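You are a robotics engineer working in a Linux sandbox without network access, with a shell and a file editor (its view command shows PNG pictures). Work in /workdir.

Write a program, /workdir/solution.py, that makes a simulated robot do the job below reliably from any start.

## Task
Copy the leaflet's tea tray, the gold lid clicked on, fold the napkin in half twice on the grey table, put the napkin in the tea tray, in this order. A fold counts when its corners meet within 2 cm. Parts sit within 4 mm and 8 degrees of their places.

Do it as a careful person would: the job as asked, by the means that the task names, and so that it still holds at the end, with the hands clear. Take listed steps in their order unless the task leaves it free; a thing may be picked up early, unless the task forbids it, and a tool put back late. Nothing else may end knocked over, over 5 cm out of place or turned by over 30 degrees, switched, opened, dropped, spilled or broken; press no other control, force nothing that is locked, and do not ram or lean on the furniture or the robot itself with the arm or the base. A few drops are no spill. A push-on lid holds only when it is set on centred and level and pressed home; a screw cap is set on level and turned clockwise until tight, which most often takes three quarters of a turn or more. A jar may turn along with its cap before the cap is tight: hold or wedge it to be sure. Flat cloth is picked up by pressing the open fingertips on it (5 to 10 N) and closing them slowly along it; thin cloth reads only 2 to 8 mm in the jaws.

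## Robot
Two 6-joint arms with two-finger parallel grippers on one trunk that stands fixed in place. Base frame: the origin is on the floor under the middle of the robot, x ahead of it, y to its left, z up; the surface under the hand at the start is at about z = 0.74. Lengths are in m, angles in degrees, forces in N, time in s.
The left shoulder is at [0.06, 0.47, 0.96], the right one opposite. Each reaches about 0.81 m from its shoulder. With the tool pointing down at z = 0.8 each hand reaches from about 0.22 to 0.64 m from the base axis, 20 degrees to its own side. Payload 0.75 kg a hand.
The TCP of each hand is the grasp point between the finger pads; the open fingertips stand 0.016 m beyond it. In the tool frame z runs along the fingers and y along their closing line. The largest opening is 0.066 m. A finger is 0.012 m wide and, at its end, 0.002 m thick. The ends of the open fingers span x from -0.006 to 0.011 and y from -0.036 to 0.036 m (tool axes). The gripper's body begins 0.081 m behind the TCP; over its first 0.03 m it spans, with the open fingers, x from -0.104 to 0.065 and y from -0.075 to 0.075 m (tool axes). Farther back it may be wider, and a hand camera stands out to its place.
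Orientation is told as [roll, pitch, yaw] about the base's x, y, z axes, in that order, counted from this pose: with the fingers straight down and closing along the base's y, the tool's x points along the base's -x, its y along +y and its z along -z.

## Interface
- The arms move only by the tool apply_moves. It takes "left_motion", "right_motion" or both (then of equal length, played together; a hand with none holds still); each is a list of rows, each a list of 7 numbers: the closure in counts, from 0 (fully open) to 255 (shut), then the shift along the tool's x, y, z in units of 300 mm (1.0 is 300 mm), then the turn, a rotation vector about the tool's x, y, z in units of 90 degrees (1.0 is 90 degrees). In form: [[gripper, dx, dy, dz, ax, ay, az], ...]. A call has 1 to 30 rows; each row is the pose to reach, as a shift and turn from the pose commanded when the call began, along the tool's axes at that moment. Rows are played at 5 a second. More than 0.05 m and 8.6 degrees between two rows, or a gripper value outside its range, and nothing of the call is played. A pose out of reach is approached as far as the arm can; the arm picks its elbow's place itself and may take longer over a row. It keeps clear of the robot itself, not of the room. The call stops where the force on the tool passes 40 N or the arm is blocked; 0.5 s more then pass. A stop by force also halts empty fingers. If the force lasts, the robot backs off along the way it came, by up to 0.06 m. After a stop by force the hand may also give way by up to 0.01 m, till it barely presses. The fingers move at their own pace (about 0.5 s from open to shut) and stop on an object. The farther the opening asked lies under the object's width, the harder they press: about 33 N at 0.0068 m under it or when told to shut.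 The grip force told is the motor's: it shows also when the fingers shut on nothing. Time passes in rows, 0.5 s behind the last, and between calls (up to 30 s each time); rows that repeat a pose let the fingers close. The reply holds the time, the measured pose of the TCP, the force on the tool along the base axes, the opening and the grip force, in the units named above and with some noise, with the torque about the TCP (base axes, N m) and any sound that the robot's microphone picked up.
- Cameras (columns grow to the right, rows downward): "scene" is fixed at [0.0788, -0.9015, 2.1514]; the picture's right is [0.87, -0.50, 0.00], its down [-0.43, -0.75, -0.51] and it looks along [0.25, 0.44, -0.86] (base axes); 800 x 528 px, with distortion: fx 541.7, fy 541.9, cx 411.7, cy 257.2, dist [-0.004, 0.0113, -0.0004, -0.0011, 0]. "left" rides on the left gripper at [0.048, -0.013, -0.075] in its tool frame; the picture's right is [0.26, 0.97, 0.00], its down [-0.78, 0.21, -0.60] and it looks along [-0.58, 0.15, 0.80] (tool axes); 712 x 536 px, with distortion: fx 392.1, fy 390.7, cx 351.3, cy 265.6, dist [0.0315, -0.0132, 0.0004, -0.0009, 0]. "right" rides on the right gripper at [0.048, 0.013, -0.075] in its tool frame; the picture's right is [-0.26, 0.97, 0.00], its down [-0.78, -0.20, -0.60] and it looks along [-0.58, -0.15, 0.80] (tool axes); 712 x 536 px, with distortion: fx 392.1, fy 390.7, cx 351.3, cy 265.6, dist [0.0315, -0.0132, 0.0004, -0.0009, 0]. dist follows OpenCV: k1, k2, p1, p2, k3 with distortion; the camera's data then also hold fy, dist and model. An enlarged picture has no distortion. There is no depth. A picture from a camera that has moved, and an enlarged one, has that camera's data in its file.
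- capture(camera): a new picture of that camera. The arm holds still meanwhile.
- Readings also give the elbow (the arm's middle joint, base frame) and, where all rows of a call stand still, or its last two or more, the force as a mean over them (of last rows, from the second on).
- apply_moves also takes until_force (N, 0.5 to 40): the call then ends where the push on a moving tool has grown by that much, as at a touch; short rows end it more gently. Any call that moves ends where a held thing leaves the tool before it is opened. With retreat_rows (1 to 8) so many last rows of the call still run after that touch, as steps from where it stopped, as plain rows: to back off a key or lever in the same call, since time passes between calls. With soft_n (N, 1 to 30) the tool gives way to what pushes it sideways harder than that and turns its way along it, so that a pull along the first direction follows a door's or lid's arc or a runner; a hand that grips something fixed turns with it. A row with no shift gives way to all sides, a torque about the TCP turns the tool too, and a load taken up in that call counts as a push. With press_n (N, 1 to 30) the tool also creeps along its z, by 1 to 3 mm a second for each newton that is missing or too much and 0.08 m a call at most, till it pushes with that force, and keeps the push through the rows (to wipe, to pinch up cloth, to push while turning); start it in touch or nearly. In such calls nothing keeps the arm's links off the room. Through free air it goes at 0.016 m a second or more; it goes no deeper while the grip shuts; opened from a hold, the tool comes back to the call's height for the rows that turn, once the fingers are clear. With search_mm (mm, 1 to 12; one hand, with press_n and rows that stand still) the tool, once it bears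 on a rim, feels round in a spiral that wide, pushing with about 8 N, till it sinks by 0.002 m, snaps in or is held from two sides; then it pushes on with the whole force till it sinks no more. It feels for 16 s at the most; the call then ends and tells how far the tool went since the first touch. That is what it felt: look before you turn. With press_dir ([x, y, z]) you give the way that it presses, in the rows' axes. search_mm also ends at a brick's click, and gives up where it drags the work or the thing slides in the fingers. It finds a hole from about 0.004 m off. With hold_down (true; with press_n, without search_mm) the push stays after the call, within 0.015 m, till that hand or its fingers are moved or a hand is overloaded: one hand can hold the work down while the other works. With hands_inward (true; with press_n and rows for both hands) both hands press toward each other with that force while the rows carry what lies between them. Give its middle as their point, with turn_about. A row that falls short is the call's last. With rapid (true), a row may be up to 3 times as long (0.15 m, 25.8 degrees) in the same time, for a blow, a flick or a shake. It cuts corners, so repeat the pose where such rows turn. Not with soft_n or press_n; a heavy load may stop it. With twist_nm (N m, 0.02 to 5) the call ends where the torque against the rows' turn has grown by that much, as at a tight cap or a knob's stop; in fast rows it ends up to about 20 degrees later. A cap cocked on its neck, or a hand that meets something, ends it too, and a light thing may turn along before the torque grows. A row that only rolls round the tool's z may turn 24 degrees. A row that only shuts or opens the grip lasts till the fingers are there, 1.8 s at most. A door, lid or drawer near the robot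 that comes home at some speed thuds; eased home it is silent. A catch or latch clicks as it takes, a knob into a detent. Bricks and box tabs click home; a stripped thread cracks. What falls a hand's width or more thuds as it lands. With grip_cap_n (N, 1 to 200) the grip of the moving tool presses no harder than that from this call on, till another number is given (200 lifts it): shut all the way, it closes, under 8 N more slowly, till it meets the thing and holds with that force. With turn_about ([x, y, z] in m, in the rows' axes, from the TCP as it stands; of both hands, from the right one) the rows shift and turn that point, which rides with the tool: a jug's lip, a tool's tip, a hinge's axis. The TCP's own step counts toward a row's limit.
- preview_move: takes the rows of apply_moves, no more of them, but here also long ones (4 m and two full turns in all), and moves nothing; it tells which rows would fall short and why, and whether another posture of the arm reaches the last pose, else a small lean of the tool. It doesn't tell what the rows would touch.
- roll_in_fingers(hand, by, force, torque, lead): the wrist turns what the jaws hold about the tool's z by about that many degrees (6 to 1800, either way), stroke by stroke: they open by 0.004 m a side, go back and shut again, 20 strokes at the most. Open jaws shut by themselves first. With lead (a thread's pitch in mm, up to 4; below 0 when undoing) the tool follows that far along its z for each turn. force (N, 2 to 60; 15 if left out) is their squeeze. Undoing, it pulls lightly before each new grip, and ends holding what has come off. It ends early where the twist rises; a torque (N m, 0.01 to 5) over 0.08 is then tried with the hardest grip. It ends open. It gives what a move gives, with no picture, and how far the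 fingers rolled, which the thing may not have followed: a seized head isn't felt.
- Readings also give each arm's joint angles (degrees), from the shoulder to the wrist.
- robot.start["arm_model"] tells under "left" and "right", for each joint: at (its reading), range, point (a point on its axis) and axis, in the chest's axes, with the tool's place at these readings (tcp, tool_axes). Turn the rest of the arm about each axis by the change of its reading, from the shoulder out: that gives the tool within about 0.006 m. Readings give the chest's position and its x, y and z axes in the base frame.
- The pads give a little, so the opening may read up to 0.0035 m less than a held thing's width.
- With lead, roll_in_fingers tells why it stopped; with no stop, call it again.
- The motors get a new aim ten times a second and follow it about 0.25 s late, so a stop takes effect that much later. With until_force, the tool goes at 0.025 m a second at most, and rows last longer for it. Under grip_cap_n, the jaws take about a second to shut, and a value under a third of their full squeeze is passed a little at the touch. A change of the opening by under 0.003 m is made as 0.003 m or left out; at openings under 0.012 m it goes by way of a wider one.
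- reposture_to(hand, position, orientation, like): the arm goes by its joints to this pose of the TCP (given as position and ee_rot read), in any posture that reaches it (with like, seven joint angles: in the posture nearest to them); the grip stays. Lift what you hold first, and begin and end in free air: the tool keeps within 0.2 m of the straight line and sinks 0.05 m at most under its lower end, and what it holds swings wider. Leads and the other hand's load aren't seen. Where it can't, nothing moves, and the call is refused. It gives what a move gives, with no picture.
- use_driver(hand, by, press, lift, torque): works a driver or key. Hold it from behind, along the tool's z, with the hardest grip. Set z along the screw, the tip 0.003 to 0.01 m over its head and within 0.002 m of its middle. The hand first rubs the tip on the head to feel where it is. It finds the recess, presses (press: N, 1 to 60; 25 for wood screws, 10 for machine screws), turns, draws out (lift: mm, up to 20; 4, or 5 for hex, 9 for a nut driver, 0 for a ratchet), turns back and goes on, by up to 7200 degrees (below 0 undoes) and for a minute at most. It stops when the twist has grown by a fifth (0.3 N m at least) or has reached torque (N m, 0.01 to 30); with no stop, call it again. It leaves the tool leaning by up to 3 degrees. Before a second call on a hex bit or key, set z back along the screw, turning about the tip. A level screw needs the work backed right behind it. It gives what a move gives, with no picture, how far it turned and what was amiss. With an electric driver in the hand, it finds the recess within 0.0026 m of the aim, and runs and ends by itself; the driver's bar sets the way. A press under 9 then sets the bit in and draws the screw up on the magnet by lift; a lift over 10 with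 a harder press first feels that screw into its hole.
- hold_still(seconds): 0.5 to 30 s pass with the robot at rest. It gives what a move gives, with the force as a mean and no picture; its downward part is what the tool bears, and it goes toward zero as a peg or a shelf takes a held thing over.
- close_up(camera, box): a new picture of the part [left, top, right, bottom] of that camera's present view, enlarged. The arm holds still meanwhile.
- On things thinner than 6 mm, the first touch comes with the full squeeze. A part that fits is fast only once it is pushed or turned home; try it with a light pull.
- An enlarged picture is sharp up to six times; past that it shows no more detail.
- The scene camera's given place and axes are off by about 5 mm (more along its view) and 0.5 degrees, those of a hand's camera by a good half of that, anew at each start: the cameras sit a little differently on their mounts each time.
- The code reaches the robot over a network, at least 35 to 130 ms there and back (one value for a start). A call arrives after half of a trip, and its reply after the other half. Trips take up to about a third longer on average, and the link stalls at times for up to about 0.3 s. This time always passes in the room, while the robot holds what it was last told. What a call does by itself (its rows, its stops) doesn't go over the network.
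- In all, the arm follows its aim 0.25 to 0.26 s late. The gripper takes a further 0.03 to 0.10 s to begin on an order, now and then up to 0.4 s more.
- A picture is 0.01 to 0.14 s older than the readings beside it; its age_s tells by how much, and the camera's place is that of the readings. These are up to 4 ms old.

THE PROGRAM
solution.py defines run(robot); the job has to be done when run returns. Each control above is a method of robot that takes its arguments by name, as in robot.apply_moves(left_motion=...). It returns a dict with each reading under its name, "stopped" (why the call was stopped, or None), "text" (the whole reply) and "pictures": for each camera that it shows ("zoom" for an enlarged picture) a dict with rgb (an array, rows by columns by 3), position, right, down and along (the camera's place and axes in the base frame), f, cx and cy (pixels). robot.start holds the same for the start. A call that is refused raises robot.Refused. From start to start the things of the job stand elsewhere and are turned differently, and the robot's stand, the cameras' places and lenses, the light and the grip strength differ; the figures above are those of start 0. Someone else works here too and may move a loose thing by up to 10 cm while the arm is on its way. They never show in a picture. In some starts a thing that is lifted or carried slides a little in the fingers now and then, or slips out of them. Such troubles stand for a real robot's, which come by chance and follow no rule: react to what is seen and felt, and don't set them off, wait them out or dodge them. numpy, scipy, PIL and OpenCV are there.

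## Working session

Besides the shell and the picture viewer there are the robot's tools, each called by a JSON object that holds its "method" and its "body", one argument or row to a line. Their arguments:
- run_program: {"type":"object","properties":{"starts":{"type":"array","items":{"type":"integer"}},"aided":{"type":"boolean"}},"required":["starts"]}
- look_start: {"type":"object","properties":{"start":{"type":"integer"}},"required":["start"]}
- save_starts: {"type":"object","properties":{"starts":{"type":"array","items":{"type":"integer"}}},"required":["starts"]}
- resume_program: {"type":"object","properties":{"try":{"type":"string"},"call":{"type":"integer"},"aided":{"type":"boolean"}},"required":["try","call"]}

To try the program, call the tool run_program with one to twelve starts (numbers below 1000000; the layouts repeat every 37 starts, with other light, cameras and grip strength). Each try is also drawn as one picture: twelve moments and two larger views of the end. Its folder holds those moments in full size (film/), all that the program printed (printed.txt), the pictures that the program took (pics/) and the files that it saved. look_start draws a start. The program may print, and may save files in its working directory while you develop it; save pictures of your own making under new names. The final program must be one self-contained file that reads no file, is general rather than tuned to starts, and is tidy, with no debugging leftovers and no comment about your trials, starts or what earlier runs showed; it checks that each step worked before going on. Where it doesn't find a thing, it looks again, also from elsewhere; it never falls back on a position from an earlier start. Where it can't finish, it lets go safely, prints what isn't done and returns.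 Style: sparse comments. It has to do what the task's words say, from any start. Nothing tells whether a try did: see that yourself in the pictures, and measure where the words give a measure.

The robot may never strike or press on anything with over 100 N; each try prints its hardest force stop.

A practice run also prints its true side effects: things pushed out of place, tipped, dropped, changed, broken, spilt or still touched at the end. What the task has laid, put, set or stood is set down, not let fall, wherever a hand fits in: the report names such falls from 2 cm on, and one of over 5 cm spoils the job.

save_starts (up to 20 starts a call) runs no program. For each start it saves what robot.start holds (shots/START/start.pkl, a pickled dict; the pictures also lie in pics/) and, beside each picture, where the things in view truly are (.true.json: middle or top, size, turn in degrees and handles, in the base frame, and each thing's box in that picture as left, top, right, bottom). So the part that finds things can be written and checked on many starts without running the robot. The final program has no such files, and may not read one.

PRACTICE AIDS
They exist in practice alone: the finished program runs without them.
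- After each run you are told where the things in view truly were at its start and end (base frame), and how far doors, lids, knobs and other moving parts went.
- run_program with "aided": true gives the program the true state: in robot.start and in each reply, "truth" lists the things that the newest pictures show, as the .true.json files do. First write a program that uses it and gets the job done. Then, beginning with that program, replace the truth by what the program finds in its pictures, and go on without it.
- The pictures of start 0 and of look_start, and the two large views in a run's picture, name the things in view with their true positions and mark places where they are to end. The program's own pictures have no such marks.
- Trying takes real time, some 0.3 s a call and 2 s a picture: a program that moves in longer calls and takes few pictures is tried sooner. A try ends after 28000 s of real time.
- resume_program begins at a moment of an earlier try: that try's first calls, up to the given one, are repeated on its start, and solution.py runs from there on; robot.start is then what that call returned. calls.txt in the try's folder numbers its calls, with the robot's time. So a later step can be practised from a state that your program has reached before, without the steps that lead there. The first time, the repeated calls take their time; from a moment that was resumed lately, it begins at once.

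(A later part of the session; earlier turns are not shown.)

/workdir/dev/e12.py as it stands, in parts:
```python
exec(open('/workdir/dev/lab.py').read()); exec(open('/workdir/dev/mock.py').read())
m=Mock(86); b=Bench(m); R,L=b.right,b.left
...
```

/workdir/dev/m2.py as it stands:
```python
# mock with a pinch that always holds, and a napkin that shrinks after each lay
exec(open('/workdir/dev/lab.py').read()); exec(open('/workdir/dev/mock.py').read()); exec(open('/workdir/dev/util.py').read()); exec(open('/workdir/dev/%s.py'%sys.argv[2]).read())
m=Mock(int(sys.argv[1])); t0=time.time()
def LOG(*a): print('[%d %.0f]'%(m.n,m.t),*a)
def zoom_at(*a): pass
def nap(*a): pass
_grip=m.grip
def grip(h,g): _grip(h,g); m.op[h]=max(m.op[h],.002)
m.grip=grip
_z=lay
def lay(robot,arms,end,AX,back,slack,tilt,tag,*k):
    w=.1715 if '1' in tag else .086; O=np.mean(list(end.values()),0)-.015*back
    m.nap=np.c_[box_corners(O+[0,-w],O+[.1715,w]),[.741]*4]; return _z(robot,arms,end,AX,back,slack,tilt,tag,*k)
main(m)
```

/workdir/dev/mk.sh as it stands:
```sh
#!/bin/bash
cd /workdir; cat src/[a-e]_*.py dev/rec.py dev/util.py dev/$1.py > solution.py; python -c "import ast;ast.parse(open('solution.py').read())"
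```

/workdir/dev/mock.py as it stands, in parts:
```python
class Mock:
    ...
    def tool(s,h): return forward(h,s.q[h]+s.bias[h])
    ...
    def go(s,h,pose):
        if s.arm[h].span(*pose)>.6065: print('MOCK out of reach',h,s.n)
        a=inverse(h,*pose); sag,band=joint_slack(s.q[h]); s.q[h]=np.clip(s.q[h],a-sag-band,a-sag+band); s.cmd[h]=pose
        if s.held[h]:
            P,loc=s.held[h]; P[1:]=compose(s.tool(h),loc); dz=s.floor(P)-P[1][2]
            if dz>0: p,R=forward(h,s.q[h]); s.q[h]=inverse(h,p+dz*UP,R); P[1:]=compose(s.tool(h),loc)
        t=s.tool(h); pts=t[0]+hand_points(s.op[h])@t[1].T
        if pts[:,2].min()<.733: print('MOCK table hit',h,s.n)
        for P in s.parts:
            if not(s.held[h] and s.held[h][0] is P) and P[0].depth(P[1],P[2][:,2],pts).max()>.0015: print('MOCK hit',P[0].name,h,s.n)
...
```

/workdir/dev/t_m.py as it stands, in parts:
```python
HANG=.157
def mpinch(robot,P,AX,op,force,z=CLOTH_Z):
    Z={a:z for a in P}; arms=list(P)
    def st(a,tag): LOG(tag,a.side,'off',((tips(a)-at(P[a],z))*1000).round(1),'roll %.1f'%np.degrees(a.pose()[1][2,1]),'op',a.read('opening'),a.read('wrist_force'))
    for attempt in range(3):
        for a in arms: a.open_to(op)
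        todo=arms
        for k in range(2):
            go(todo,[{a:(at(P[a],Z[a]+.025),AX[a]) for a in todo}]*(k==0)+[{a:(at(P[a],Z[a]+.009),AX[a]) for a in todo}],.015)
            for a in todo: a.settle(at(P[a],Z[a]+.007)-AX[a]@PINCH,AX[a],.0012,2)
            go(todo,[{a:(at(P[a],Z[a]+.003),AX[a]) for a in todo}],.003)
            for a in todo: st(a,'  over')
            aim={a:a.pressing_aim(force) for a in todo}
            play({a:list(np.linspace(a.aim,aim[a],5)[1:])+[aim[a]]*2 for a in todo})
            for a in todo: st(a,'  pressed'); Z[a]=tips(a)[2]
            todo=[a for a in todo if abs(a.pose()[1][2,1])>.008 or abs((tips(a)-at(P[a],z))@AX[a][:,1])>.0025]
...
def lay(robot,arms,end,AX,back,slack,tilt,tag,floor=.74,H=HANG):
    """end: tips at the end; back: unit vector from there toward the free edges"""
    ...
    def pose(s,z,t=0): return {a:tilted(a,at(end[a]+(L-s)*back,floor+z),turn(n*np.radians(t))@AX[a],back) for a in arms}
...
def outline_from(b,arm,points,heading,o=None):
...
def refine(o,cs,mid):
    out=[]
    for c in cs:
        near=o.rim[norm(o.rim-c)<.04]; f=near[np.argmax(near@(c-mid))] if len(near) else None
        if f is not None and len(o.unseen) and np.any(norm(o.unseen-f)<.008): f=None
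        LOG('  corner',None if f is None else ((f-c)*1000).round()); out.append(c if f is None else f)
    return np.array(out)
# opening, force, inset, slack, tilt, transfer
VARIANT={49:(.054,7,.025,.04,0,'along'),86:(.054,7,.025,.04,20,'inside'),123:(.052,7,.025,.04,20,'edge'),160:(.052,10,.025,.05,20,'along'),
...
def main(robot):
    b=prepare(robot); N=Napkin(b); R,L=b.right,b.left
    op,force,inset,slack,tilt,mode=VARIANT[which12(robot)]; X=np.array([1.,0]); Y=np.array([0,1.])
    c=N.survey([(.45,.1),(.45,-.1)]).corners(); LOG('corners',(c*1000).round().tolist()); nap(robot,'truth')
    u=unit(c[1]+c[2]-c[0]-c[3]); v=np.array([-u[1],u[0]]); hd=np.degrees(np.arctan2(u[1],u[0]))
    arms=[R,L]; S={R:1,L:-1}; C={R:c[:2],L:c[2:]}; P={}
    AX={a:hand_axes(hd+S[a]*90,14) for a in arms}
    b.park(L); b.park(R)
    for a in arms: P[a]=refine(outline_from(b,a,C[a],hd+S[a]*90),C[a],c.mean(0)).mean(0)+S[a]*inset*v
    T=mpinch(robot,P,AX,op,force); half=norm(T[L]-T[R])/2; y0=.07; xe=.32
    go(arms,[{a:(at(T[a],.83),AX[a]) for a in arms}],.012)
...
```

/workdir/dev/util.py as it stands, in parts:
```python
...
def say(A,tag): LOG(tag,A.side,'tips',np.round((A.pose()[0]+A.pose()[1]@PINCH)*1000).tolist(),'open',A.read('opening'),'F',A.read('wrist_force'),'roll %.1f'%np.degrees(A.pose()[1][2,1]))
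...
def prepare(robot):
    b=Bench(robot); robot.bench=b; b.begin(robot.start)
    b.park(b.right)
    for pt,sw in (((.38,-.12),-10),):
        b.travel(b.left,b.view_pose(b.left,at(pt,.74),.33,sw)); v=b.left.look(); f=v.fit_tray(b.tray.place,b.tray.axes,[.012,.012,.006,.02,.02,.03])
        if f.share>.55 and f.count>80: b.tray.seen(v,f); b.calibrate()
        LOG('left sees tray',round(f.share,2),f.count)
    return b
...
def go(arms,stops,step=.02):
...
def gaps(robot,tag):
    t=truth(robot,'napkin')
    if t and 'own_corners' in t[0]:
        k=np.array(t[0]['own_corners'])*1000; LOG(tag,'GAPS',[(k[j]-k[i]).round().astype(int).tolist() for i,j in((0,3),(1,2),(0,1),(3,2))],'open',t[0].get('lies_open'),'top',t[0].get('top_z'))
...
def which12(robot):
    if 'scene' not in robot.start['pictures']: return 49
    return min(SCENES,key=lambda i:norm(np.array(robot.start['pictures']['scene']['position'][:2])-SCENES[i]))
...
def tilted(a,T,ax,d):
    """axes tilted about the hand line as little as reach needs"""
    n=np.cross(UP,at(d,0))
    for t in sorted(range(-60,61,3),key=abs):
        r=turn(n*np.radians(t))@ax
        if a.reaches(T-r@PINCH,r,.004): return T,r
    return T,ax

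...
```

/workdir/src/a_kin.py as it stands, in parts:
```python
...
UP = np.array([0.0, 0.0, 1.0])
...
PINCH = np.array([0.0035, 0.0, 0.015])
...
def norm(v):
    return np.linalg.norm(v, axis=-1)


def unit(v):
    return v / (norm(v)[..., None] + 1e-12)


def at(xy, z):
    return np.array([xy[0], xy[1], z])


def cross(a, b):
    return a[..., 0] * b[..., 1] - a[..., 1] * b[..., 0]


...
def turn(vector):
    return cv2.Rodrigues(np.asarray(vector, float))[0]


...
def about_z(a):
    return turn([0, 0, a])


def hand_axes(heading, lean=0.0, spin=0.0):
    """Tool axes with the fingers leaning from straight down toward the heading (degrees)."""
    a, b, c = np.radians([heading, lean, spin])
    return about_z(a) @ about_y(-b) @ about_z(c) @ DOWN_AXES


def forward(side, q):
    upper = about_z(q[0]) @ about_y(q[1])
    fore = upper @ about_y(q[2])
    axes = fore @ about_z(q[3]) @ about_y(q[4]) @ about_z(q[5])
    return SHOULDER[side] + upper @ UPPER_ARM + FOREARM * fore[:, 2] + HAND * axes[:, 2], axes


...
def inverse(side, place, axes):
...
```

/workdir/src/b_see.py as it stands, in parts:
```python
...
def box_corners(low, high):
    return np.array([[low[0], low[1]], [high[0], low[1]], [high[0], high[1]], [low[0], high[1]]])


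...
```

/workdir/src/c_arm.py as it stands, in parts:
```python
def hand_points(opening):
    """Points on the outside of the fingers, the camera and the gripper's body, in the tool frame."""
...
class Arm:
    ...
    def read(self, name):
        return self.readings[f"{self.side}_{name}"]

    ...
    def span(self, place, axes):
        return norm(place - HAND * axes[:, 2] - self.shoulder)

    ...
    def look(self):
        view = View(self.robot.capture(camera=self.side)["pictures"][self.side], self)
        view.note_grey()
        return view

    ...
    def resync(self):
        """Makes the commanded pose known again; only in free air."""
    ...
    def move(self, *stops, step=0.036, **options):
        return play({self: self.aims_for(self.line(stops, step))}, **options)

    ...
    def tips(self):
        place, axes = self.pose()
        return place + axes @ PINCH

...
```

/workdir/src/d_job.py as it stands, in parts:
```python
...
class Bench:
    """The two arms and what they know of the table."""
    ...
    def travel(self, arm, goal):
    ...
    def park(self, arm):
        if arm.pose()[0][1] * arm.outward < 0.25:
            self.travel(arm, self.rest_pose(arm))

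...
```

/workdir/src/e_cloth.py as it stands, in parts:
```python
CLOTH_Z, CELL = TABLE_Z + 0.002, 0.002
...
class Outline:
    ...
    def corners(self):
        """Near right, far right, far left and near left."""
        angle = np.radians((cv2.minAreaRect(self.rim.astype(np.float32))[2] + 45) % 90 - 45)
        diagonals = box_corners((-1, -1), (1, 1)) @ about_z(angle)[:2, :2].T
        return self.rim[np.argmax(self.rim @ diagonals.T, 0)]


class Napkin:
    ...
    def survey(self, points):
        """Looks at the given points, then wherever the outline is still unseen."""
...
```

View /workdir/dev/n020.jpg

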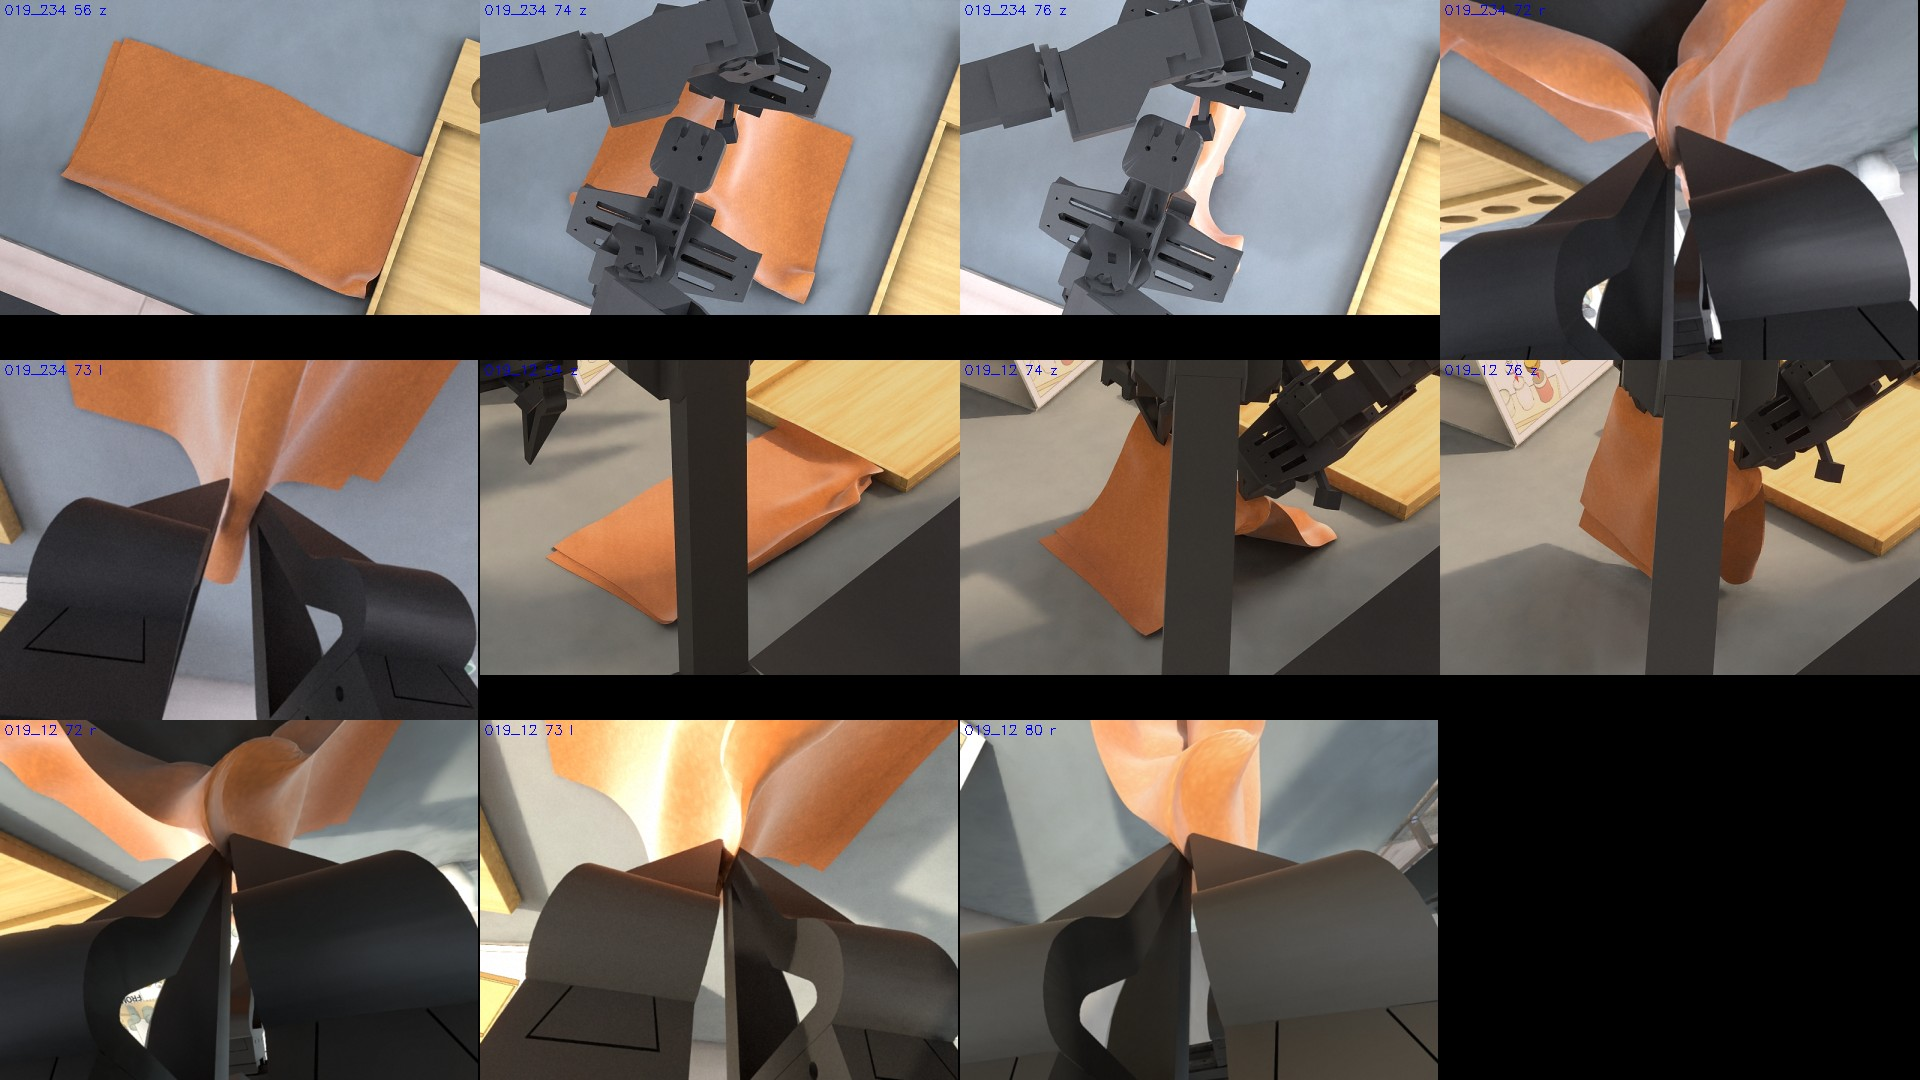

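```bash
cd /workdir && cat > dev/e13.py <<'E'
exec(open('/workdir/dev/lab.py').read()); exec(open('/workdir/dev/mock.py').read())
m=Mock(86); b=Bench(m); R,L=b.right,b.left
for t,E in((90,(.32,.04)),(80,(.32,.07)),(70,(.33,.1))):
  w=about_z(np.radians(t))[:2,0]; back=np.array([w[1],-w[0]]); n=np.cross(at(back,0),UP)
  for s,z,tl in((.197,.925,0),(.067,.81,10),(0,.754,0),(0,.754,20),(-.03,.76,20)):
    o=[]
    for a,S,lean in((R,1,28),(L,-1,0)):
        ax=turn(n*np.radians(tl))@hand_axes(t,lean); p=at(np.array(E)-S*.06*w+s*back,z)-ax@PINCH
        o.append((round(a.span(p,ax),3),np.degrees(inverse(a.side,p,ax)).round().tolist()))
    print(t,s,tl,o)
E
python dev/e13.py
```

```text
90 0.197 0 [(np.float64(0.598), [38.0, 54.0, 30.0, 22.0, 79.0, -54.0]), (np.float64(0.613), [-39.0, 62.0, 11.0, 0.0, 107.0, -129.0])]
90 0.067 10 [(np.float64(0.46), [50.0, 34.0, 92.0, 23.0, 28.0, -60.0]), (np.float64(0.471), [-52.0, 33.0, 89.0, 10.0, 52.0, -147.0])]
90 0 0 [(np.float64(0.438), [54.0, 38.0, 99.0, 39.0, 26.0, -70.0]), (np.float64(0.449), [-55.0, 36.0, 95.0, 0.0, 49.0, -145.0])]
90 0 20 [(np.float64(0.403), [61.0, 35.0, 108.0, -31.0, 4.0, -3.0]), (np.float64(0.411), [-63.0, 33.0, 106.0, 31.0, 36.0, -177.0])]
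90 -0.03 20 [(np.float64(0.389), [65.0, 32.0, 111.0, -58.0, 5.0, 27.0]), (np.float64(0.399), [-67.0, 30.0, 109.0, 32.0, 37.0, 178.0])]
80 0.197 0 [(np.float64(0.574), [39.0, 44.0, 49.0, 20.0, 66.0, -45.0]), (np.float64(0.622), [-39.0, 62.0, 11.0, 0.0, 107.0, -119.0])]
80 0.067 10 [(np.float64(0.464), [55.0, 35.0, 91.0, 8.0, 25.0, -34.0]), (np.float64(0.46), [-49.0, 31.0, 93.0, 8.0, 49.0, -134.0])]
80 0 0 [(np.float64(0.45), [59.0, 39.0, 95.0, 28.0, 21.0, -45.0]), (np.float64(0.433), [-51.0, 34.0, 100.0, 0.0, 46.0, -131.0])]
80 0 20 [(np.float64(0.431), [67.0, 38.0, 101.0, -51.0, 14.0, 29.0]), (np.float64(0.381), [-59.0, 29.0, 113.0, 33.0, 28.0, -167.0])]
80 -0.03 20 [(np.float64(0.425), [71.0, 37.0, 102.0, -54.0, 16.0, 35.0]), (np.float64(0.361), [-62.0, 26.0, 118.0, 35.0, 28.0, -172.0])]
70 0.197 0 [(np.float64(0.558), [41.0, 40.0, 57.0, 15.0, 59.0, -34.0]), (np.float64(0.634), [-38.0, 62.0, 11.0, 0.0, 106.0, -108.0])]
70 0.067 10 [(np.float64(0.481), [59.0, 37.0, 86.0, -7.0, 27.0, -8.0]), (np.float64(0.457), [-45.0, 30.0, 93.0, 6.0, 47.0, -119.0])]
70 0 0 [(np.float64(0.474), [63.0, 42.0, 88.0, 9.0, 22.0, -15.0]), (np.float64(0.426), [-47.0, 33.0, 102.0, 0.0, 45.0, -117.0])]
70 0 20 [(np.float64(0.471), [71.0, 43.0, 89.0, -46.0, 25.0, 34.0]), (np.float64(0.362), [-52.0, 27.0, 118.0, 31.0, 21.0, -149.0])]
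70 -0.03 20 [(np.float64(0.472), [74.0, 43.0, 89.0, -46.0, 28.0, 37.0]), (np.float64(0.337), [-55.0, 23.0, 124.0, 35.0, 20.0, -156.0])]
```

```bash
cd /workdir && python - <<'E'
s=open('dev/t_m.py').read()
i=s.index("# opening, force, inset")
s=s[:i]+'''# opening, force, inset, slack, tilt, hands in fold 2, transfer
VARIANT={49:(.054,7,.025,.04,0,2,.018),86:(.054,7,.025,.04,20,1,.018),123:(.052,7,.025,.04,20,2,.004),160:(.052,10,.025,.05,20,2,.018),
 197:(.054,10,.025,.04,0,1,.004),234:(.054,5,.025,.05,0,2,.004),271:(.054,10,.015,.03,20,2,.018),12:(.052,7,.015,.04,10,1,.018)}
def main(robot):
    b=prepare(robot); N=Napkin(b); R,L=b.right,b.left
    op,force,inset,slack,tilt,hands,e=VARIANT[which12(robot)]; X=np.array([1.,0]); Y=np.array([0,1.])
    c=N.survey([(.45,.1),(.45,-.1)]).corners(); LOG('corners',(c*1000).round().tolist()); nap(robot,'truth')
    u=unit(c[1]+c[2]-c[0]-c[3]); v=np.array([-u[1],u[0]]); hd=np.degrees(np.arctan2(u[1],u[0]))
    arms=[R,L]; S={R:1,L:-1}; C={R:c[:2],L:c[2:]}; P={}
    AX={a:hand_axes(hd+S[a]*90,14) for a in arms}
    b.park(L); b.park(R)
    for a in arms: P[a]=refine(outline_from(b,a,C[a],hd+S[a]*90),C[a],c.mean(0)).mean(0)+S[a]*inset*v
    T=mpinch(robot,P,AX,op,force); half=norm(T[L]-T[R])/2; y0=.07; xe=.32
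    go(arms,[{a:(at(T[a],.83),AX[a]) for a in arms}],.012)
    for a in arms: a.look(); say(a,'  half')
    gaps(robot,'1 half')
    go(arms,[{a:tilted(a,at(T[a],.74+HANG+.03),AX[a],X) for a in arms}],.012)
    lay(robot,arms,{a:np.array([xe,y0-S[a]*half]) for a in arms},{a:hand_axes(S[a]*90,14) for a in arms},X,slack,tilt,'1')
    b.park(R); b.park(L); mid=np.array([xe+.07,y0]); zoom_at(robot,at(mid,.75),.16); gaps(robot,'FOLD 1'); nap(robot,'  ')
    o=outline_from(b,R,mid+box_corners((-.086,-.172),(.086,-.02)),30); b.park(R); outline_from(b,L,mid+box_corners((-.086,-.02),(.086,.172)),0,o)
    c=o.corners(); LOG('corners',(c*1000).round().tolist(),'unseen',len(o.unseen))
    v=unit(c[2]+c[3]-c[0]-c[1]); u=np.array([v[1],-v[0]]); hd=np.degrees(np.arctan2(u[1],u[0]))
    P={R:(c[0]+c[3])/2+u*(inset-.002),L:(c[1]+c[2])/2-u*inset}
    if norm(P[R]-mid)>.12 or norm(P[R]-P[L])<.095: return
    lean={R:35,L:8}; AX={a:hand_axes(hd,lean[a]) for a in arms}
    w=about_z(np.radians(70))[:2,0]; back=np.array([w[1],-w[0]]); E=np.array([.33,.09])
    if hands==2:
        for a in (L,R): b.travel(a,(at(P[a],.80)-AX[a]@PINCH,AX[a])); a.resync()
        T=mpinch(robot,P,AX,op,force,CLOTH_Z+.003); half=norm(T[L]-T[R])/2; mid=(T[L]+T[R])/2
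        go(arms,[{a:(at(T[a],.83),AX[a]) for a in arms}],.012)
        for a in arms: a.look(); say(a,'  half')
        zoom_at(robot,at(mid,.78),.14); gaps(robot,'2 half')
        spin=lambda t:{a:(at(np.array([.38,.07])+np.array([.05,-.02])*t/70,.74+HANG+.025)+about_z(np.radians(t))@[-S[a]*half,0,0],hand_axes(t,40-t/7 if a is R else 15-t/5)) for a in arms}
        go(arms,[spin(0)],.012); zoom_at(robot,at(mid,.82),.14)
        go(arms,[spin(t) for t in (23,46,70)],.012)
        lay(robot,arms,{a:E-S[a]*half*w for a in arms},{R:hand_axes(70,28),L:hand_axes(70,0)},back,slack,tilt,'2')
        go(arms,[{a:(tips(a)+at(-S[a]*.07*w,.04),a.pose()[1]) for a in arms}],.02)
    else:
        b.park(L); ax=hand_axes(hd,20); P=c.mean(0); b.travel(R,(at(P,.80)-ax@PINCH,ax)); R.resync()
        T=mpinch(robot,{R:P},{R:ax},op,force,CLOTH_Z+.003)
        go([R],[{R:(at(T[R],.83),ax)}],.012); R.look(); zoom_at(robot,at(mid,.78),.14); gaps(robot,'2 half')
        go([R],[{R:(at(T[R]-.02*Y,.74+HANG+.03),hand_axes(30,25))}],.012); zoom_at(robot,at(mid,.82),.14)
        lay(robot,[R],{R:E},{R:hand_axes(70,15)},back,slack,tilt,'2')
    b.park(R); b.park(L); mid=E+.07*back; zoom_at(robot,at(mid,.75),.11); gaps(robot,'FOLD 2'); nap(robot,'  ')
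    transfer(robot,b,mid,back,e)
def transfer(robot,b,mid,back,e):
    R=b.right; X=np.array([1.,0]); Y=np.array([0,1.])
    o=outline_from(b,R,mid+box_corners((-.1,-.1),(.1,.1)),60); c=o.corners(); LOG('corners',(c*1000).round().tolist(),'unseen',len(o.unseen))
    v=unit(c[3]-c[0]); u=np.array([v[1],-v[0]]); hd=np.degrees(np.arctan2(u[1],u[0])); E=(c[0]+c[3])/2
    P=E+e*u; ax=hand_axes(hd+90,15); b.travel(R,(at(P,.80)-ax@PINCH,ax)); R.resync(); R.look()
    T=mpinch(robot,{R:P},{R:ax},.056,10,CLOTH_Z+.008,1)
    go([R],[{R:(at(T[R]+.02*u,.82),ax)}],.012); R.look(); say(R,'  half'); zoom_at(robot,at(mid,.78),.11); gaps(robot,'3 half')
    go([R],[{R:(at(T[R]+.07*u-.02*v,.94),hand_axes(hd+90,20))}],.012); zoom_at(robot,at(mid,.84),.14)
    basin=b.tray.place[:2]-.043*X; back=-Y
    lay(robot,[R],{R:basin-back*.075},{R:hand_axes(0,10)},back,.03,15,'3',.746,.15)
    R.move((R.pose()[0]+[0,0,.1],R.pose()[1])); R.look(); zoom_at(robot,at(basin,.75),.12); gaps(robot,'END'); nap(robot,'  ')
'''
s=s.replace("def mpinch(robot,P,AX,op,force,z=CLOTH_Z):","def mpinch(robot,P,AX,op,force,z=CLOTH_Z,tries=2):").replace("for k in range(2):","for k in range(tries):")
open('dev/t_m.py','w').write(s)
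s=open('dev/m2.py').read()
s=s.replace("m.nap=np.c_[box_corners(O+[0,-w],O+[.1715,w]),[.741]*4]","m.nap=np.c_[O+box_corners([0,-w],[.1715,w])@np.array([back,[-back[1],back[0]]]),[.741]*4]")
open('dev/m2.py','w').write(s)
E
mkdir -p /tmp/mock; python dev/m2.py 49 t_m 2>&1 | cut -c1-170 | grep -v "over\|lifted" | tail -60; sed 's/which12(robot)\]/86]/' dev/t_m.py > dev/t_m1.py;  python dev/m2.py 86 t_m1 2>&1 | cut -c1-170 | grep "reach\|Error\|MOCK\|^\[(" | tail
```

```text
MOCK table hit left 75
MOCK table hit left 75
MOCK table hit left 75
MOCK table hit left 75
MOCK table hit left 75
MOCK table hit left 75
MOCK table hit left 75
MOCK table hit left 75
MOCK table hit left 75
MOCK table hit left 75
MOCK table hit right 75
MOCK table hit right 75
MOCK table hit right 75
MOCK table hit right 75
MOCK table hit right 75
MOCK table hit right 75
MOCK table hit right 75
MOCK table hit right 75
MOCK table hit right 75
MOCK table hit right 75
MOCK table hit right 75
[75 169] PINCH right off [ -5.2 -10.6 -42.2] roll -2.1 op 0.002 [0, 0, 0]
[75 169] PINCH left off [ -6.9   7.5 -34. ] roll 1.6 op 0.002 [0, 0, 0]
MOCK table hit left 77
MOCK table hit left 77
MOCK table hit left 77
MOCK table hit left 77
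MOCK table hit right 77
MOCK table hit right 77
MOCK table hit right 77
MOCK table hit right 77
MOCK table hit right 77
[79 180]   half right tips [323.0, 59.0, 830.0] open 0.002 F [0, 0, 0] roll 0.0
[80 180]   half left tips [443.0, 79.0, 830.0] open 0.002 F [0, 0, 0] roll 0.0
[89 215]   laid right tips [309.0, 33.0, 754.0] open 0.002 F [0, 0, 0] roll 0.0
[90 215]   laid left tips [351.0, 147.0, 754.0] open 0.002 F [0, 0, 0] roll 0.0
[95 234]   view right (0.42, 45, np.float64(0.02509963451364665))
[97 238] corners [[286.0, 14.0], [446.0, -42.0], [502.0, 118.0], [342.0, 174.0]] unseen 0
MOCK table hit right 103
MOCK table hit right 103
MOCK table hit right 103
MOCK table hit right 103
[103 247]   pressed right off [ -8.6 -17.4 -34.9] roll 0.6 op 0.056 [0, 0, 0]
MOCK table hit right 104
MOCK table hit right 104
MOCK table hit right 104
MOCK table hit right 104
MOCK table hit right 104
MOCK table hit right 104
MOCK table hit right 104
MOCK table hit right 104
MOCK table hit right 104
MOCK table hit right 104
MOCK table hit right 104
[104 250] PINCH right off [ -8.6 -17.4 -34.9] roll 0.6 op 0.002 [0, 0, 0]
MOCK table hit right 106
MOCK table hit right 106
MOCK table hit right 106
[108 255]   half right tips [341.0, 64.0, 820.0] open 0.002 F [0, 0, 0] roll -0.0
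[116 272]   laid right tips [396.0, -209.0, 760.0] open 0.002 F [0, 0, 0] roll -14.9
MOCK table hit right 99
MOCK table hit right 99
MOCK table hit right 99
MOCK table hit right 99
MOCK table hit right 99
MOCK table hit right 99
MOCK table hit right 99
MOCK table hit right 101
MOCK table hit right 101
MOCK table hit right 101
```

```bash
cd /workdir && python - <<'E'
s=open('dev/mock.py').read()
s=s.replace("        if pts[:,2].min()<.733: print('MOCK table hit',h,s.n)\n","""        if pts[:,2].min()<.741:
            p,R=forward(h,s.q[h]); s.q[h]=inverse(h,p+(.741-pts[:,2].min())*UP,R); t=s.tool(h); pts=t[0]+hand_points(s.op[h])@t[1].T
            if hand_points(s.op[h])[np.argmin(pts[:,2]),2]<.014: print('MOCK table hit',h,s.n)
""")
open('dev/mock.py','w').write(s)
E
python dev/m2.py 49 t_m 2>&1 | cut -c1-170 | grep "reach\|Error\|MOCK\|^\[(\|pressed" | tail -20;  python dev/m2.py 86 t_m1 2>&1 | cut -c1-170 | grep "reach\|Error\|MOCK\|^\[(\|laid" | tail; dev/mk.sh t_m
```

```text
[33 59]   pressed right off [-10.9 -12.3  -0.2] roll 2.2 op 0.054 [0, 0, 0]
[33 59]   pressed left off [-8.5  4.8 -0.4] roll -2.0 op 0.054 [0, 0, 0]
[38 70]   pressed right off [-11.  -12.3  -0.2] roll 2.2 op 0.054 [0, 0, 0]
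[38 70]   pressed left off [-8.5  4.8 -0.4] roll -2.0 op 0.054 [0, 0, 0]
[69 152]   pressed right off [ -7.8 -16.7  -1.2] roll -3.4 op 0.054 [0, 0, 0]
[69 152]   pressed left off [-8.9  8.2 -4.2] roll 1.9 op 0.054 [0, 0, 0]
[74 163]   pressed right off [ -7.5 -17.   -1.1] roll -3.4 op 0.054 [0, 0, 0]
[74 163]   pressed left off [-9.4  8.4 -4.2] roll 1.9 op 0.054 [0, 0, 0]
[103 243]   pressed right off [-11.  -24.9  -9.4] roll 0.5 op 0.056 [0, 0, 0]
[69 151]    out of reach right [381.  62. 763.] 0.596 [ 65.  70.  32. -18.  73.  69.]
[69 151]    out of reach right [384.  67. 765.] 0.598 [ 65.  70.  30. -19.  73.  69.]
[69 151]    out of reach right [385.  69. 767.] 0.598 [ 65.  70.  30. -19.  73.  69.]
[69 151]    out of reach right [386.  70. 767.] 0.598 [ 65.  70.  29. -19.  73.  69.]
[72 154]    out of reach right [385.  69. 763.] 0.598 [ 65.  70.  30. -19.  72.  69.]
[72 154]    out of reach right [386.  70. 762.] 0.598 [ 65.  71.  29. -19.  72.  69.]
[72 154]    out of reach right [386.  70. 761.] 0.598 [ 65.  71.  29. -19.  72.  69.]
[72 154]    out of reach right [386.  70. 761.] 0.598 [ 65.  71.  29. -19.  72.  69.]
[87 179]   laid right tips [330.0, 90.0, 754.0] open 0.002 F [0, 0, 0] roll -19.6
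[111 224]   laid right tips [396.0, -208.0, 760.0] open 0.002 F [0, 0, 0] roll -14.8
```

```bash
cd /workdir && python - <<'E'
s=open('dev/t_m.py').read()
i=s.index("        b.park(L); ax=hand_axes(hd,20)"); j=s.index("    b.park(R); b.park(L); mid=E+.07*back")
s=s[:i]+'''        ax=hand_axes(hd,10); P=c.mean(0); b.travel(L,(at(P,.80)-ax@PINCH,ax)); L.resync()
        T=mpinch(robot,{L:P},{L:ax},op,force,CLOTH_Z+.003)
        go([L],[{L:(at(T[L],.83),ax)}],.012); L.look(); zoom_at(robot,at(mid,.78),.14); gaps(robot,'2 half')
        go([L],[{L:(at(T[L],.74+HANG+.03),hand_axes(0,10))}],.012); zoom_at(robot,at(mid,.82),.14)
        lay(robot,[L],{L:E},{L:hand_axes(-110,0)},back,slack,tilt,'2')
'''+s[j:]
open('dev/t_m.py','w').write(s)
E
sed 's/which12(robot)\]/86]/' dev/t_m.py > dev/t_m1.py;  python dev/m2.py 86 t_m1 2>&1 | cut -c1-170 | grep "reach\|Error\|MOCK\|^\[(\|laid" | tail; dev/mk.sh t_m
```

```text
[50 104]    out of reach left [340. 228. 790.] 0.289 [-42.  16. 134.  24.   6.  27.]
[50 104]    out of reach left [331. 228. 783.] 0.277 [-44.  17. 137.  76.   5. -26.]
[50 104]    out of reach left [322. 228. 775.] 0.267 [-47.  18. 139. 116.   8. -68.]
[52 112]   laid right tips [320.0, -87.0, 754.0] open 0.002 F [0, 0, 0] roll -19.6
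[53 112]   laid left tips [320.0, 228.0, 754.0] open 0.002 F [0, 0, 0] roll 25.1
[54 114]    out of reach left [286. 228. 786.] 0.254 [-50.  12. 142.  55.   6. -11.]
[84 177]   laid left tips [330.0, 90.0, 754.0] open 0.002 F [0, 0, 0] roll 19.6
[108 221]   laid right tips [396.0, -208.0, 760.0] open 0.002 F [0, 0, 0] roll -14.8
```

{"method": "run_program", "body": {
  "starts": [49,86,123,160,197,234,271,12],
  "aided": true
}}

```text
start 49: the program ran to its end; ended at 322 s after 157 calls; force stops 0; side effects: none; picture: runs/020_start49/film.png
truly, at the start (base frame, m): small tea cup middle [0.302, 0.528, 0.767], turned -171.0 degrees; small tea cup middle [0.642, 0.343, 0.767], turned 64.0 degrees; honey pot middle [0.728, 0.306, 0.777], turned -121.0 degrees; honey pot lid middle [0.284, 0.393, 0.754], turned 155.0 degrees; tea caddy middle [0.428, 0.483, 0.773], turned 168.0 degrees; tea strainer middle [0.464, 0.576, 0.754], turned -94.0 degrees; caddy lid middle [0.5, 0.399, 0.748], turned -68.0 degrees; napkin middle [0.458, 0.088, 0.74], its own corners [[0.283, 0.267, 0.741], [0.283, -0.077, 0.741], [0.624, -0.084, 0.741], [0.625, 0.26, 0.741]], 100% lying open; grey table top [0.585, 0.06, 0.74], turned -90.0 degrees; tea tray top [0.396, -0.285, 0.746], turned -90.0 degrees; tea tray middle [0.44, -0.285, 0.749], turned -90.0 degrees
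truly, at the end (base frame, m): small tea cup middle [0.302, 0.528, 0.767], turned -171.0 degrees; small tea cup middle [0.642, 0.343, 0.767], turned 64.0 degrees; honey pot middle [0.728, 0.306, 0.777], turned -121.0 degrees; tea caddy middle [0.428, 0.483, 0.773], turned 168.0 degrees; tea strainer middle [0.464, 0.576, 0.754], turned -94.0 degrees; caddy lid middle [0.5, 0.399, 0.748], turned -68.0 degrees; napkin middle [0.335, -0.185, 0.751], its own corners [[0.337, -0.148, 0.741], [0.423, -0.155, 0.758], [0.352, -0.068, 0.741], [0.352, -0.139, 0.741]], 25% lying open; grey table top [0.585, 0.06, 0.74], turned -90.0 degrees; tea tray top [0.42, -0.383, 0.746], turned -75.0 degrees; tea tray middle [0.462, -0.371, 0.749], turned -75.0 degrees; tea tray leaflet middle [0.783, -0.22, 0.873], turned -79.0 degrees

start 86: the program ran to its end; ended at 214 s after 119 calls; force stops 0; side effects: none; picture: runs/020_start86/film.png
truly, at the start (base frame, m): small tea cup middle [0.302, 0.528, 0.767], turned -171.0 degrees; small tea cup middle [0.642, 0.343, 0.767], turned 64.0 degrees; honey pot middle [0.728, 0.306, 0.777], turned -121.0 degrees; honey pot lid middle [0.284, 0.393, 0.754], turned 155.0 degrees; tea caddy middle [0.428, 0.484, 0.773], turned 168.0 degrees; tea strainer middle [0.464, 0.576, 0.754], turned -94.0 degrees; caddy lid middle [0.5, 0.4, 0.748], turned -68.0 degrees; napkin middle [0.458, 0.088, 0.74], its own corners [[0.283, 0.267, 0.741], [0.283, -0.076, 0.741], [0.624, -0.083, 0.741], [0.624, 0.26, 0.741]], 100% lying open; grey table top [0.585, 0.06, 0.74], turned -90.0 degrees; tea tray top [0.397, -0.285, 0.746], turned -90.0 degrees; tea tray middle [0.44, -0.285, 0.749], turned -90.0 degrees
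truly, at the end (base frame, m): small tea cup middle [0.302, 0.528, 0.767], turned -171.0 degrees; small tea cup middle [0.642, 0.343, 0.767], turned 64.0 degrees; honey pot middle [0.728, 0.306, 0.777], turned -121.0 degrees; honey pot lid middle [0.284, 0.393, 0.754], turned 155.0 degrees; tea caddy middle [0.428, 0.484, 0.773], turned 168.0 degrees; tea strainer middle [0.464, 0.576, 0.754], turned -94.0 degrees; caddy lid middle [0.5, 0.4, 0.748], turned -68.0 degrees; napkin middle [0.391, -0.253, 0.761], its own corners [[0.448, -0.383, 0.75], [0.403, -0.143, 0.758], [0.321, -0.294, 0.747], [0.313, -0.217, 0.766]], 24% lying open; grey table top [0.585, 0.06, 0.74], turned -90.0 degrees; tea tray top [0.396, -0.285, 0.746], turned -90.0 degrees; tea tray middle [0.44, -0.285, 0.749], turned -90.0 degrees; tea tray leaflet middle [0.783, -0.22, 0.873], turned -79.0 degrees

start 123: the program ran to its end; ended at 336 s after 174 calls; force stops 0; side effects: none; picture: runs/020_start123/film.png
truly, at the start (base frame, m): small tea cup middle [0.302, 0.528, 0.767], turned -171.0 degrees; small tea cup middle [0.642, 0.343, 0.767], turned 64.0 degrees; honey pot middle [0.728, 0.306, 0.777], turned -121.0 degrees; honey pot lid middle [0.284, 0.393, 0.754], turned 155.0 degrees; tea caddy middle [0.428, 0.483, 0.773], turned 168.0 degrees; tea strainer middle [0.464, 0.576, 0.754], turned -94.0 degrees; caddy lid middle [0.5, 0.399, 0.748], turned -68.0 degrees; napkin middle [0.458, 0.088, 0.74], its own corners [[0.283, 0.267, 0.741], [0.283, -0.077, 0.741], [0.624, -0.084, 0.741], [0.625, 0.26, 0.741]], 100% lying open; grey table top [0.585, 0.06, 0.74], turned -90.0 degrees; tea tray top [0.396, -0.285, 0.746], turned -90.0 degrees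; tea tray middle [0.44, -0.285, 0.749], turned -90.0 degrees
truly, at the end (base frame, m): small tea cup middle [0.302, 0.528, 0.767], turned -171.0 degrees; small tea cup middle [0.642, 0.343, 0.767], turned 64.0 degrees; honey pot middle [0.728, 0.306, 0.777], turned -121.0 degrees; tea caddy middle [0.428, 0.483, 0.773], turned 168.0 degrees; tea strainer middle [0.464, 0.576, 0.754], turned -94.0 degrees; caddy lid middle [0.5, 0.399, 0.748], turned -68.0 degrees; napkin middle [0.421, 0.042, 0.75], its own corners [[0.496, 0.017, 0.741], [0.507, -0.022, 0.741], [0.528, 0.131, 0.741], [0.511, 0.097, 0.741]], 32% lying open; grey table top [0.585, 0.06, 0.74], turned -90.0 degrees; tea tray top [0.396, -0.285, 0.746], turned -90.0 degrees

start 160: the program ran to its end; ended at 209 s after 130 calls; force stops 0; side effects: none; picture: runs/020_start160/film.png
truly, at the start (base frame, m): small tea cup middle [0.302, 0.528, 0.767], turned -171.0 degrees; small tea cup middle [0.642, 0.343, 0.767], turned 64.0 degrees; honey pot middle [0.728, 0.306, 0.777], turned -121.0 degrees; honey pot lid middle [0.284, 0.393, 0.754], turned 155.0 degrees; tea caddy middle [0.428, 0.484, 0.773], turned 168.0 degrees; tea strainer middle [0.464, 0.576, 0.754], turned -94.0 degrees; caddy lid middle [0.5, 0.4, 0.748], turned -68.0 degrees; napkin middle [0.458, 0.088, 0.74], its own corners [[0.283, 0.267, 0.741], [0.283, -0.076, 0.741], [0.624, -0.083, 0.741], [0.624, 0.26, 0.741]], 100% lying open; grey table top [0.585, 0.06, 0.74], turned -90.0 degrees; tea tray top [0.397, -0.285, 0.746], turned -90.0 degrees; tea tray middle [0.44, -0.285, 0.749], turned -90.0 degrees
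truly, at the end (base frame, m): small tea cup middle [0.302, 0.528, 0.767], turned -171.0 degrees; small tea cup middle [0.642, 0.343, 0.767], turned 64.0 degrees; honey pot middle [0.728, 0.306, 0.777], turned -121.0 degrees; honey pot lid middle [0.284, 0.393, 0.754], turned 155.0 degrees; tea caddy middle [0.428, 0.484, 0.773], turned 168.0 degrees; tea strainer middle [0.464, 0.576, 0.754], turned -94.0 degrees; caddy lid middle [0.5, 0.4, 0.748], turned -68.0 degrees; napkin middle [0.37, -0.231, 0.758], its own corners [[0.432, -0.302, 0.747], [0.348, -0.332, 0.747], [0.346, -0.342, 0.747], [0.421, -0.3, 0.748]], 21% lying open; grey table top [0.585, 0.06, 0.74], turned -90.0 degrees; tea tray top [0.397, -0.285, 0.746], turned -90.0 degrees; tea tray middle [0.44, -0.285, 0.749], turned -90.0 degrees; tea tray leaflet middle [0.783, -0.22, 0.873], turned -79.0 degrees

start 197: the program ran to its end; ended at 204 s after 115 calls; force stops 0; side effects: none; picture: runs/020_start197/film.png
truly, at the start (base frame, m): small tea cup middle [0.302, 0.528, 0.767], turned -171.0 degrees; small tea cup middle [0.642, 0.343, 0.767], turned 64.0 degrees; honey pot middle [0.728, 0.306, 0.777], turned -121.0 degrees; honey pot lid middle [0.284, 0.393, 0.754], turned 155.0 degrees; tea caddy middle [0.428, 0.484, 0.773], turned 168.0 degrees; tea strainer middle [0.464, 0.576, 0.754], turned -94.0 degrees; caddy lid middle [0.5, 0.4, 0.748], turned -68.0 degrees; napkin middle [0.458, 0.088, 0.74], its own corners [[0.283, 0.267, 0.741], [0.283, -0.076, 0.741], [0.624, -0.083, 0.741], [0.624, 0.26, 0.741]], 100% lying open; grey table top [0.585, 0.06, 0.74], turned -90.0 degrees; tea tray top [0.397, -0.285, 0.746], turned -90.0 degrees; tea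 tray middle [0.44, -0.285, 0.749], turned -90.0 degrees
truly, at the end (base frame, m): small tea cup middle [0.302, 0.528, 0.767], turned -171.0 degrees; small tea cup middle [0.642, 0.343, 0.767], turned 64.0 degrees; honey pot middle [0.728, 0.306, 0.777], turned -121.0 degrees; honey pot lid middle [0.284, 0.393, 0.754], turned 155.0 degrees; tea caddy middle [0.428, 0.484, 0.773], turned 168.0 degrees; tea strainer middle [0.464, 0.576, 0.754], turned -94.0 degrees; caddy lid middle [0.5, 0.4, 0.748], turned -68.0 degrees; napkin middle [0.395, -0.276, 0.753], its own corners [[0.312, -0.368, 0.748], [0.364, -0.334, 0.746], [0.378, -0.353, 0.747], [0.322, -0.337, 0.758]], 26% lying open; grey table top [0.585, 0.06, 0.74], turned -90.0 degrees; tea tray top [0.397, -0.285, 0.746], turned -90.0 degrees; tea tray middle [0.44, -0.285, 0.749], turned -90.0 degrees; tea tray leaflet middle [0.783, -0.22, 0.873], turned -79.0 degrees

start 234: the program ran to its end; ended at 209 s after 122 calls; force stops 0; side effects: none; picture: runs/020_start234/film.png
truly, at the start (base frame, m): small tea cup middle [0.302, 0.528, 0.767], turned -171.0 degrees; small tea cup middle [0.642, 0.343, 0.767], turned 64.0 degrees; honey pot middle [0.728, 0.306, 0.777], turned -121.0 degrees; honey pot lid middle [0.284, 0.393, 0.754], turned 155.0 degrees; tea caddy middle [0.428, 0.483, 0.773], turned 168.0 degrees; tea strainer middle [0.464, 0.576, 0.754], turned -94.0 degrees; caddy lid middle [0.5, 0.399, 0.748], turned -68.0 degrees; napkin middle [0.458, 0.088, 0.74], its own corners [[0.283, 0.267, 0.741], [0.283, -0.077, 0.741], [0.624, -0.084, 0.741], [0.625, 0.26, 0.741]], 100% lying open; grey table top [0.585, 0.06, 0.74], turned -90.0 degrees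; tea tray top [0.396, -0.285, 0.746], turned -90.0 degrees; tea tray middle [0.44, -0.285, 0.749], turned -90.0 degrees
truly, at the end (base frame, m): small tea cup middle [0.302, 0.528, 0.767], turned -171.0 degrees; small tea cup middle [0.642, 0.343, 0.767], turned 64.0 degrees; honey pot middle [0.728, 0.306, 0.777], turned -121.0 degrees; honey pot lid middle [0.284, 0.393, 0.754], turned 155.0 degrees; tea caddy middle [0.428, 0.483, 0.773], turned 168.0 degrees; caddy lid middle [0.5, 0.399, 0.748], turned -68.0 degrees; napkin middle [0.385, -0.254, 0.756], its own corners [[0.439, -0.346, 0.747], [0.461, -0.342, 0.747], [0.471, -0.342, 0.747], [0.419, -0.335, 0.746]], 27% lying open; grey table top [0.585, 0.06, 0.74], turned -90.0 degrees; tea tray top [0.396, -0.285, 0.746], turned -90.0 degrees; tea tray middle [0.44, -0.285, 0.749], turned -90.0 degrees; tea tray leaflet middle [0.783, -0.22, 0.873], turned -79.0 degrees

start 271: the program ran to its end; ended at 88 s after 55 calls; force stops 1, the hardest at 40 N; side effects: none; picture: runs/020_start271/film.png
truly, at the start (base frame, m): small tea cup middle [0.302, 0.528, 0.767], turned -171.0 degrees; small tea cup middle [0.642, 0.343, 0.767], turned 64.0 degrees; honey pot middle [0.728, 0.306, 0.777], turned -121.0 degrees; honey pot lid middle [0.284, 0.393, 0.754], turned 155.0 degrees; tea caddy middle [0.428, 0.483, 0.773], turned 168.0 degrees; tea strainer middle [0.464, 0.576, 0.754], turned -94.0 degrees; caddy lid middle [0.5, 0.399, 0.748], turned -68.0 degrees; napkin middle [0.458, 0.088, 0.74], its own corners [[0.283, 0.267, 0.741], [0.283, -0.077, 0.741], [0.624, -0.084, 0.741], [0.625, 0.26, 0.741]], 100% lying open; grey table top [0.585, 0.06, 0.74], turned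 -90.0 degrees; tea tray top [0.396, -0.285, 0.746], turned -90.0 degrees; tea tray middle [0.44, -0.285, 0.749], turned -90.0 degrees
truly, at the end (base frame, m): small tea cup middle [0.302, 0.528, 0.767], turned -171.0 degrees; small tea cup middle [0.642, 0.343, 0.767], turned 64.0 degrees; honey pot middle [0.728, 0.306, 0.777], turned -121.0 degrees; honey pot lid middle [0.284, 0.393, 0.754], turned 155.0 degrees; tea caddy middle [0.428, 0.483, 0.773], turned 168.0 degrees; tea strainer middle [0.464, 0.576, 0.754], turned -94.0 degrees; caddy lid middle [0.5, 0.399, 0.748], turned -68.0 degrees; napkin middle [0.389, 0.063, 0.742], its own corners [[0.471, 0.241, 0.741], [0.467, -0.103, 0.741], [0.464, -0.111, 0.741], [0.474, 0.232, 0.742]], 53% lying open; grey table top [0.585, 0.06, 0.74], turned -90.0 degrees; tea tray top [0.396, -0.285, 0.746], turned -90.0 degrees; tea tray middle [0.44, -0.285, 0.749], turned -90.0 degrees
array([xe+.07,y0]); zoom_at(robot,at(mid,.75),.16); gaps(robot,'FOLD 1'); nap(robot,'  ')
    ~~~~~~^^^
  File "solution.py", line 771, in park
    self.travel(arm, self.rest_pose(arm))
    ~~~~~~~~~~~^^^^^^^^^^^^^^^^^^^^^^^^^^
  File "solution.py", line 758, in travel
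    raise Trouble(f"the {arm.side} arm was stopped on its way: {reply['stopped']}")
<run_path>.Trouble: the right arm was stopped on its way: stopped in row 5 (right hand): the force on the tool passed its limit at 40 N (the readings are from after the stop) (hand on the robot's body); the commanded pose is now the measured one

start 12: the program ran to its end; ended at 207 s after 111 calls; force stops 0; side effects: none; picture: runs/020_start12/film.png
truly, at the start (base frame, m): small tea cup middle [0.302, 0.528, 0.767], turned -171.0 degrees; small tea cup middle [0.642, 0.343, 0.767], turned 64.0 degrees; honey pot middle [0.728, 0.306, 0.777], turned -121.0 degrees; honey pot lid middle [0.284, 0.393, 0.754], turned 155.0 degrees; tea caddy middle [0.428, 0.483, 0.773], turned 168.0 degrees; tea strainer middle [0.464, 0.576, 0.754], turned -94.0 degrees; caddy lid middle [0.5, 0.399, 0.748], turned -68.0 degrees; napkin middle [0.458, 0.088, 0.74], its own corners [[0.283, 0.267, 0.741], [0.283, -0.077, 0.741], [0.624, -0.084, 0.741], [0.625, 0.26, 0.741]], 100% lying open; grey table top [0.585, 0.06, 0.74], turned -90.0 degrees; tea tray top [0.396, -0.285, 0.746], turned -90.0 degrees; tea tray middle [0.44, -0.285, 0.749], turned -90.0 degrees
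truly, at the end (base frame, m): small tea cup middle [0.302, 0.528, 0.767], turned -171.0 degrees; small tea cup middle [0.642, 0.343, 0.767], turned 64.0 degrees; honey pot middle [0.728, 0.306, 0.777], turned -121.0 degrees; honey pot lid middle [0.284, 0.393, 0.754], turned 155.0 degrees; tea caddy middle [0.428, 0.483, 0.773], turned 168.0 degrees; tea strainer middle [0.464, 0.576, 0.754], turned -94.0 degrees; caddy lid middle [0.5, 0.399, 0.748], turned -68.0 degrees; napkin middle [0.406, -0.279, 0.761], its own corners [[0.508, -0.209, 0.761], [0.359, -0.183, 0.747], [0.338, -0.34, 0.751], [0.335, -0.343, 0.749]], 23% lying open; grey table top [0.585, 0.06, 0.74], turned -90.0 degrees; tea tray top [0.396, -0.285, 0.746], turned -90.0 degrees; tea tray middle [0.44, -0.285, 0.749], turned -90.0 degrees; tea tray leaflet middle [0.783, -0.22, 0.873], turned -79.0 degrees
```

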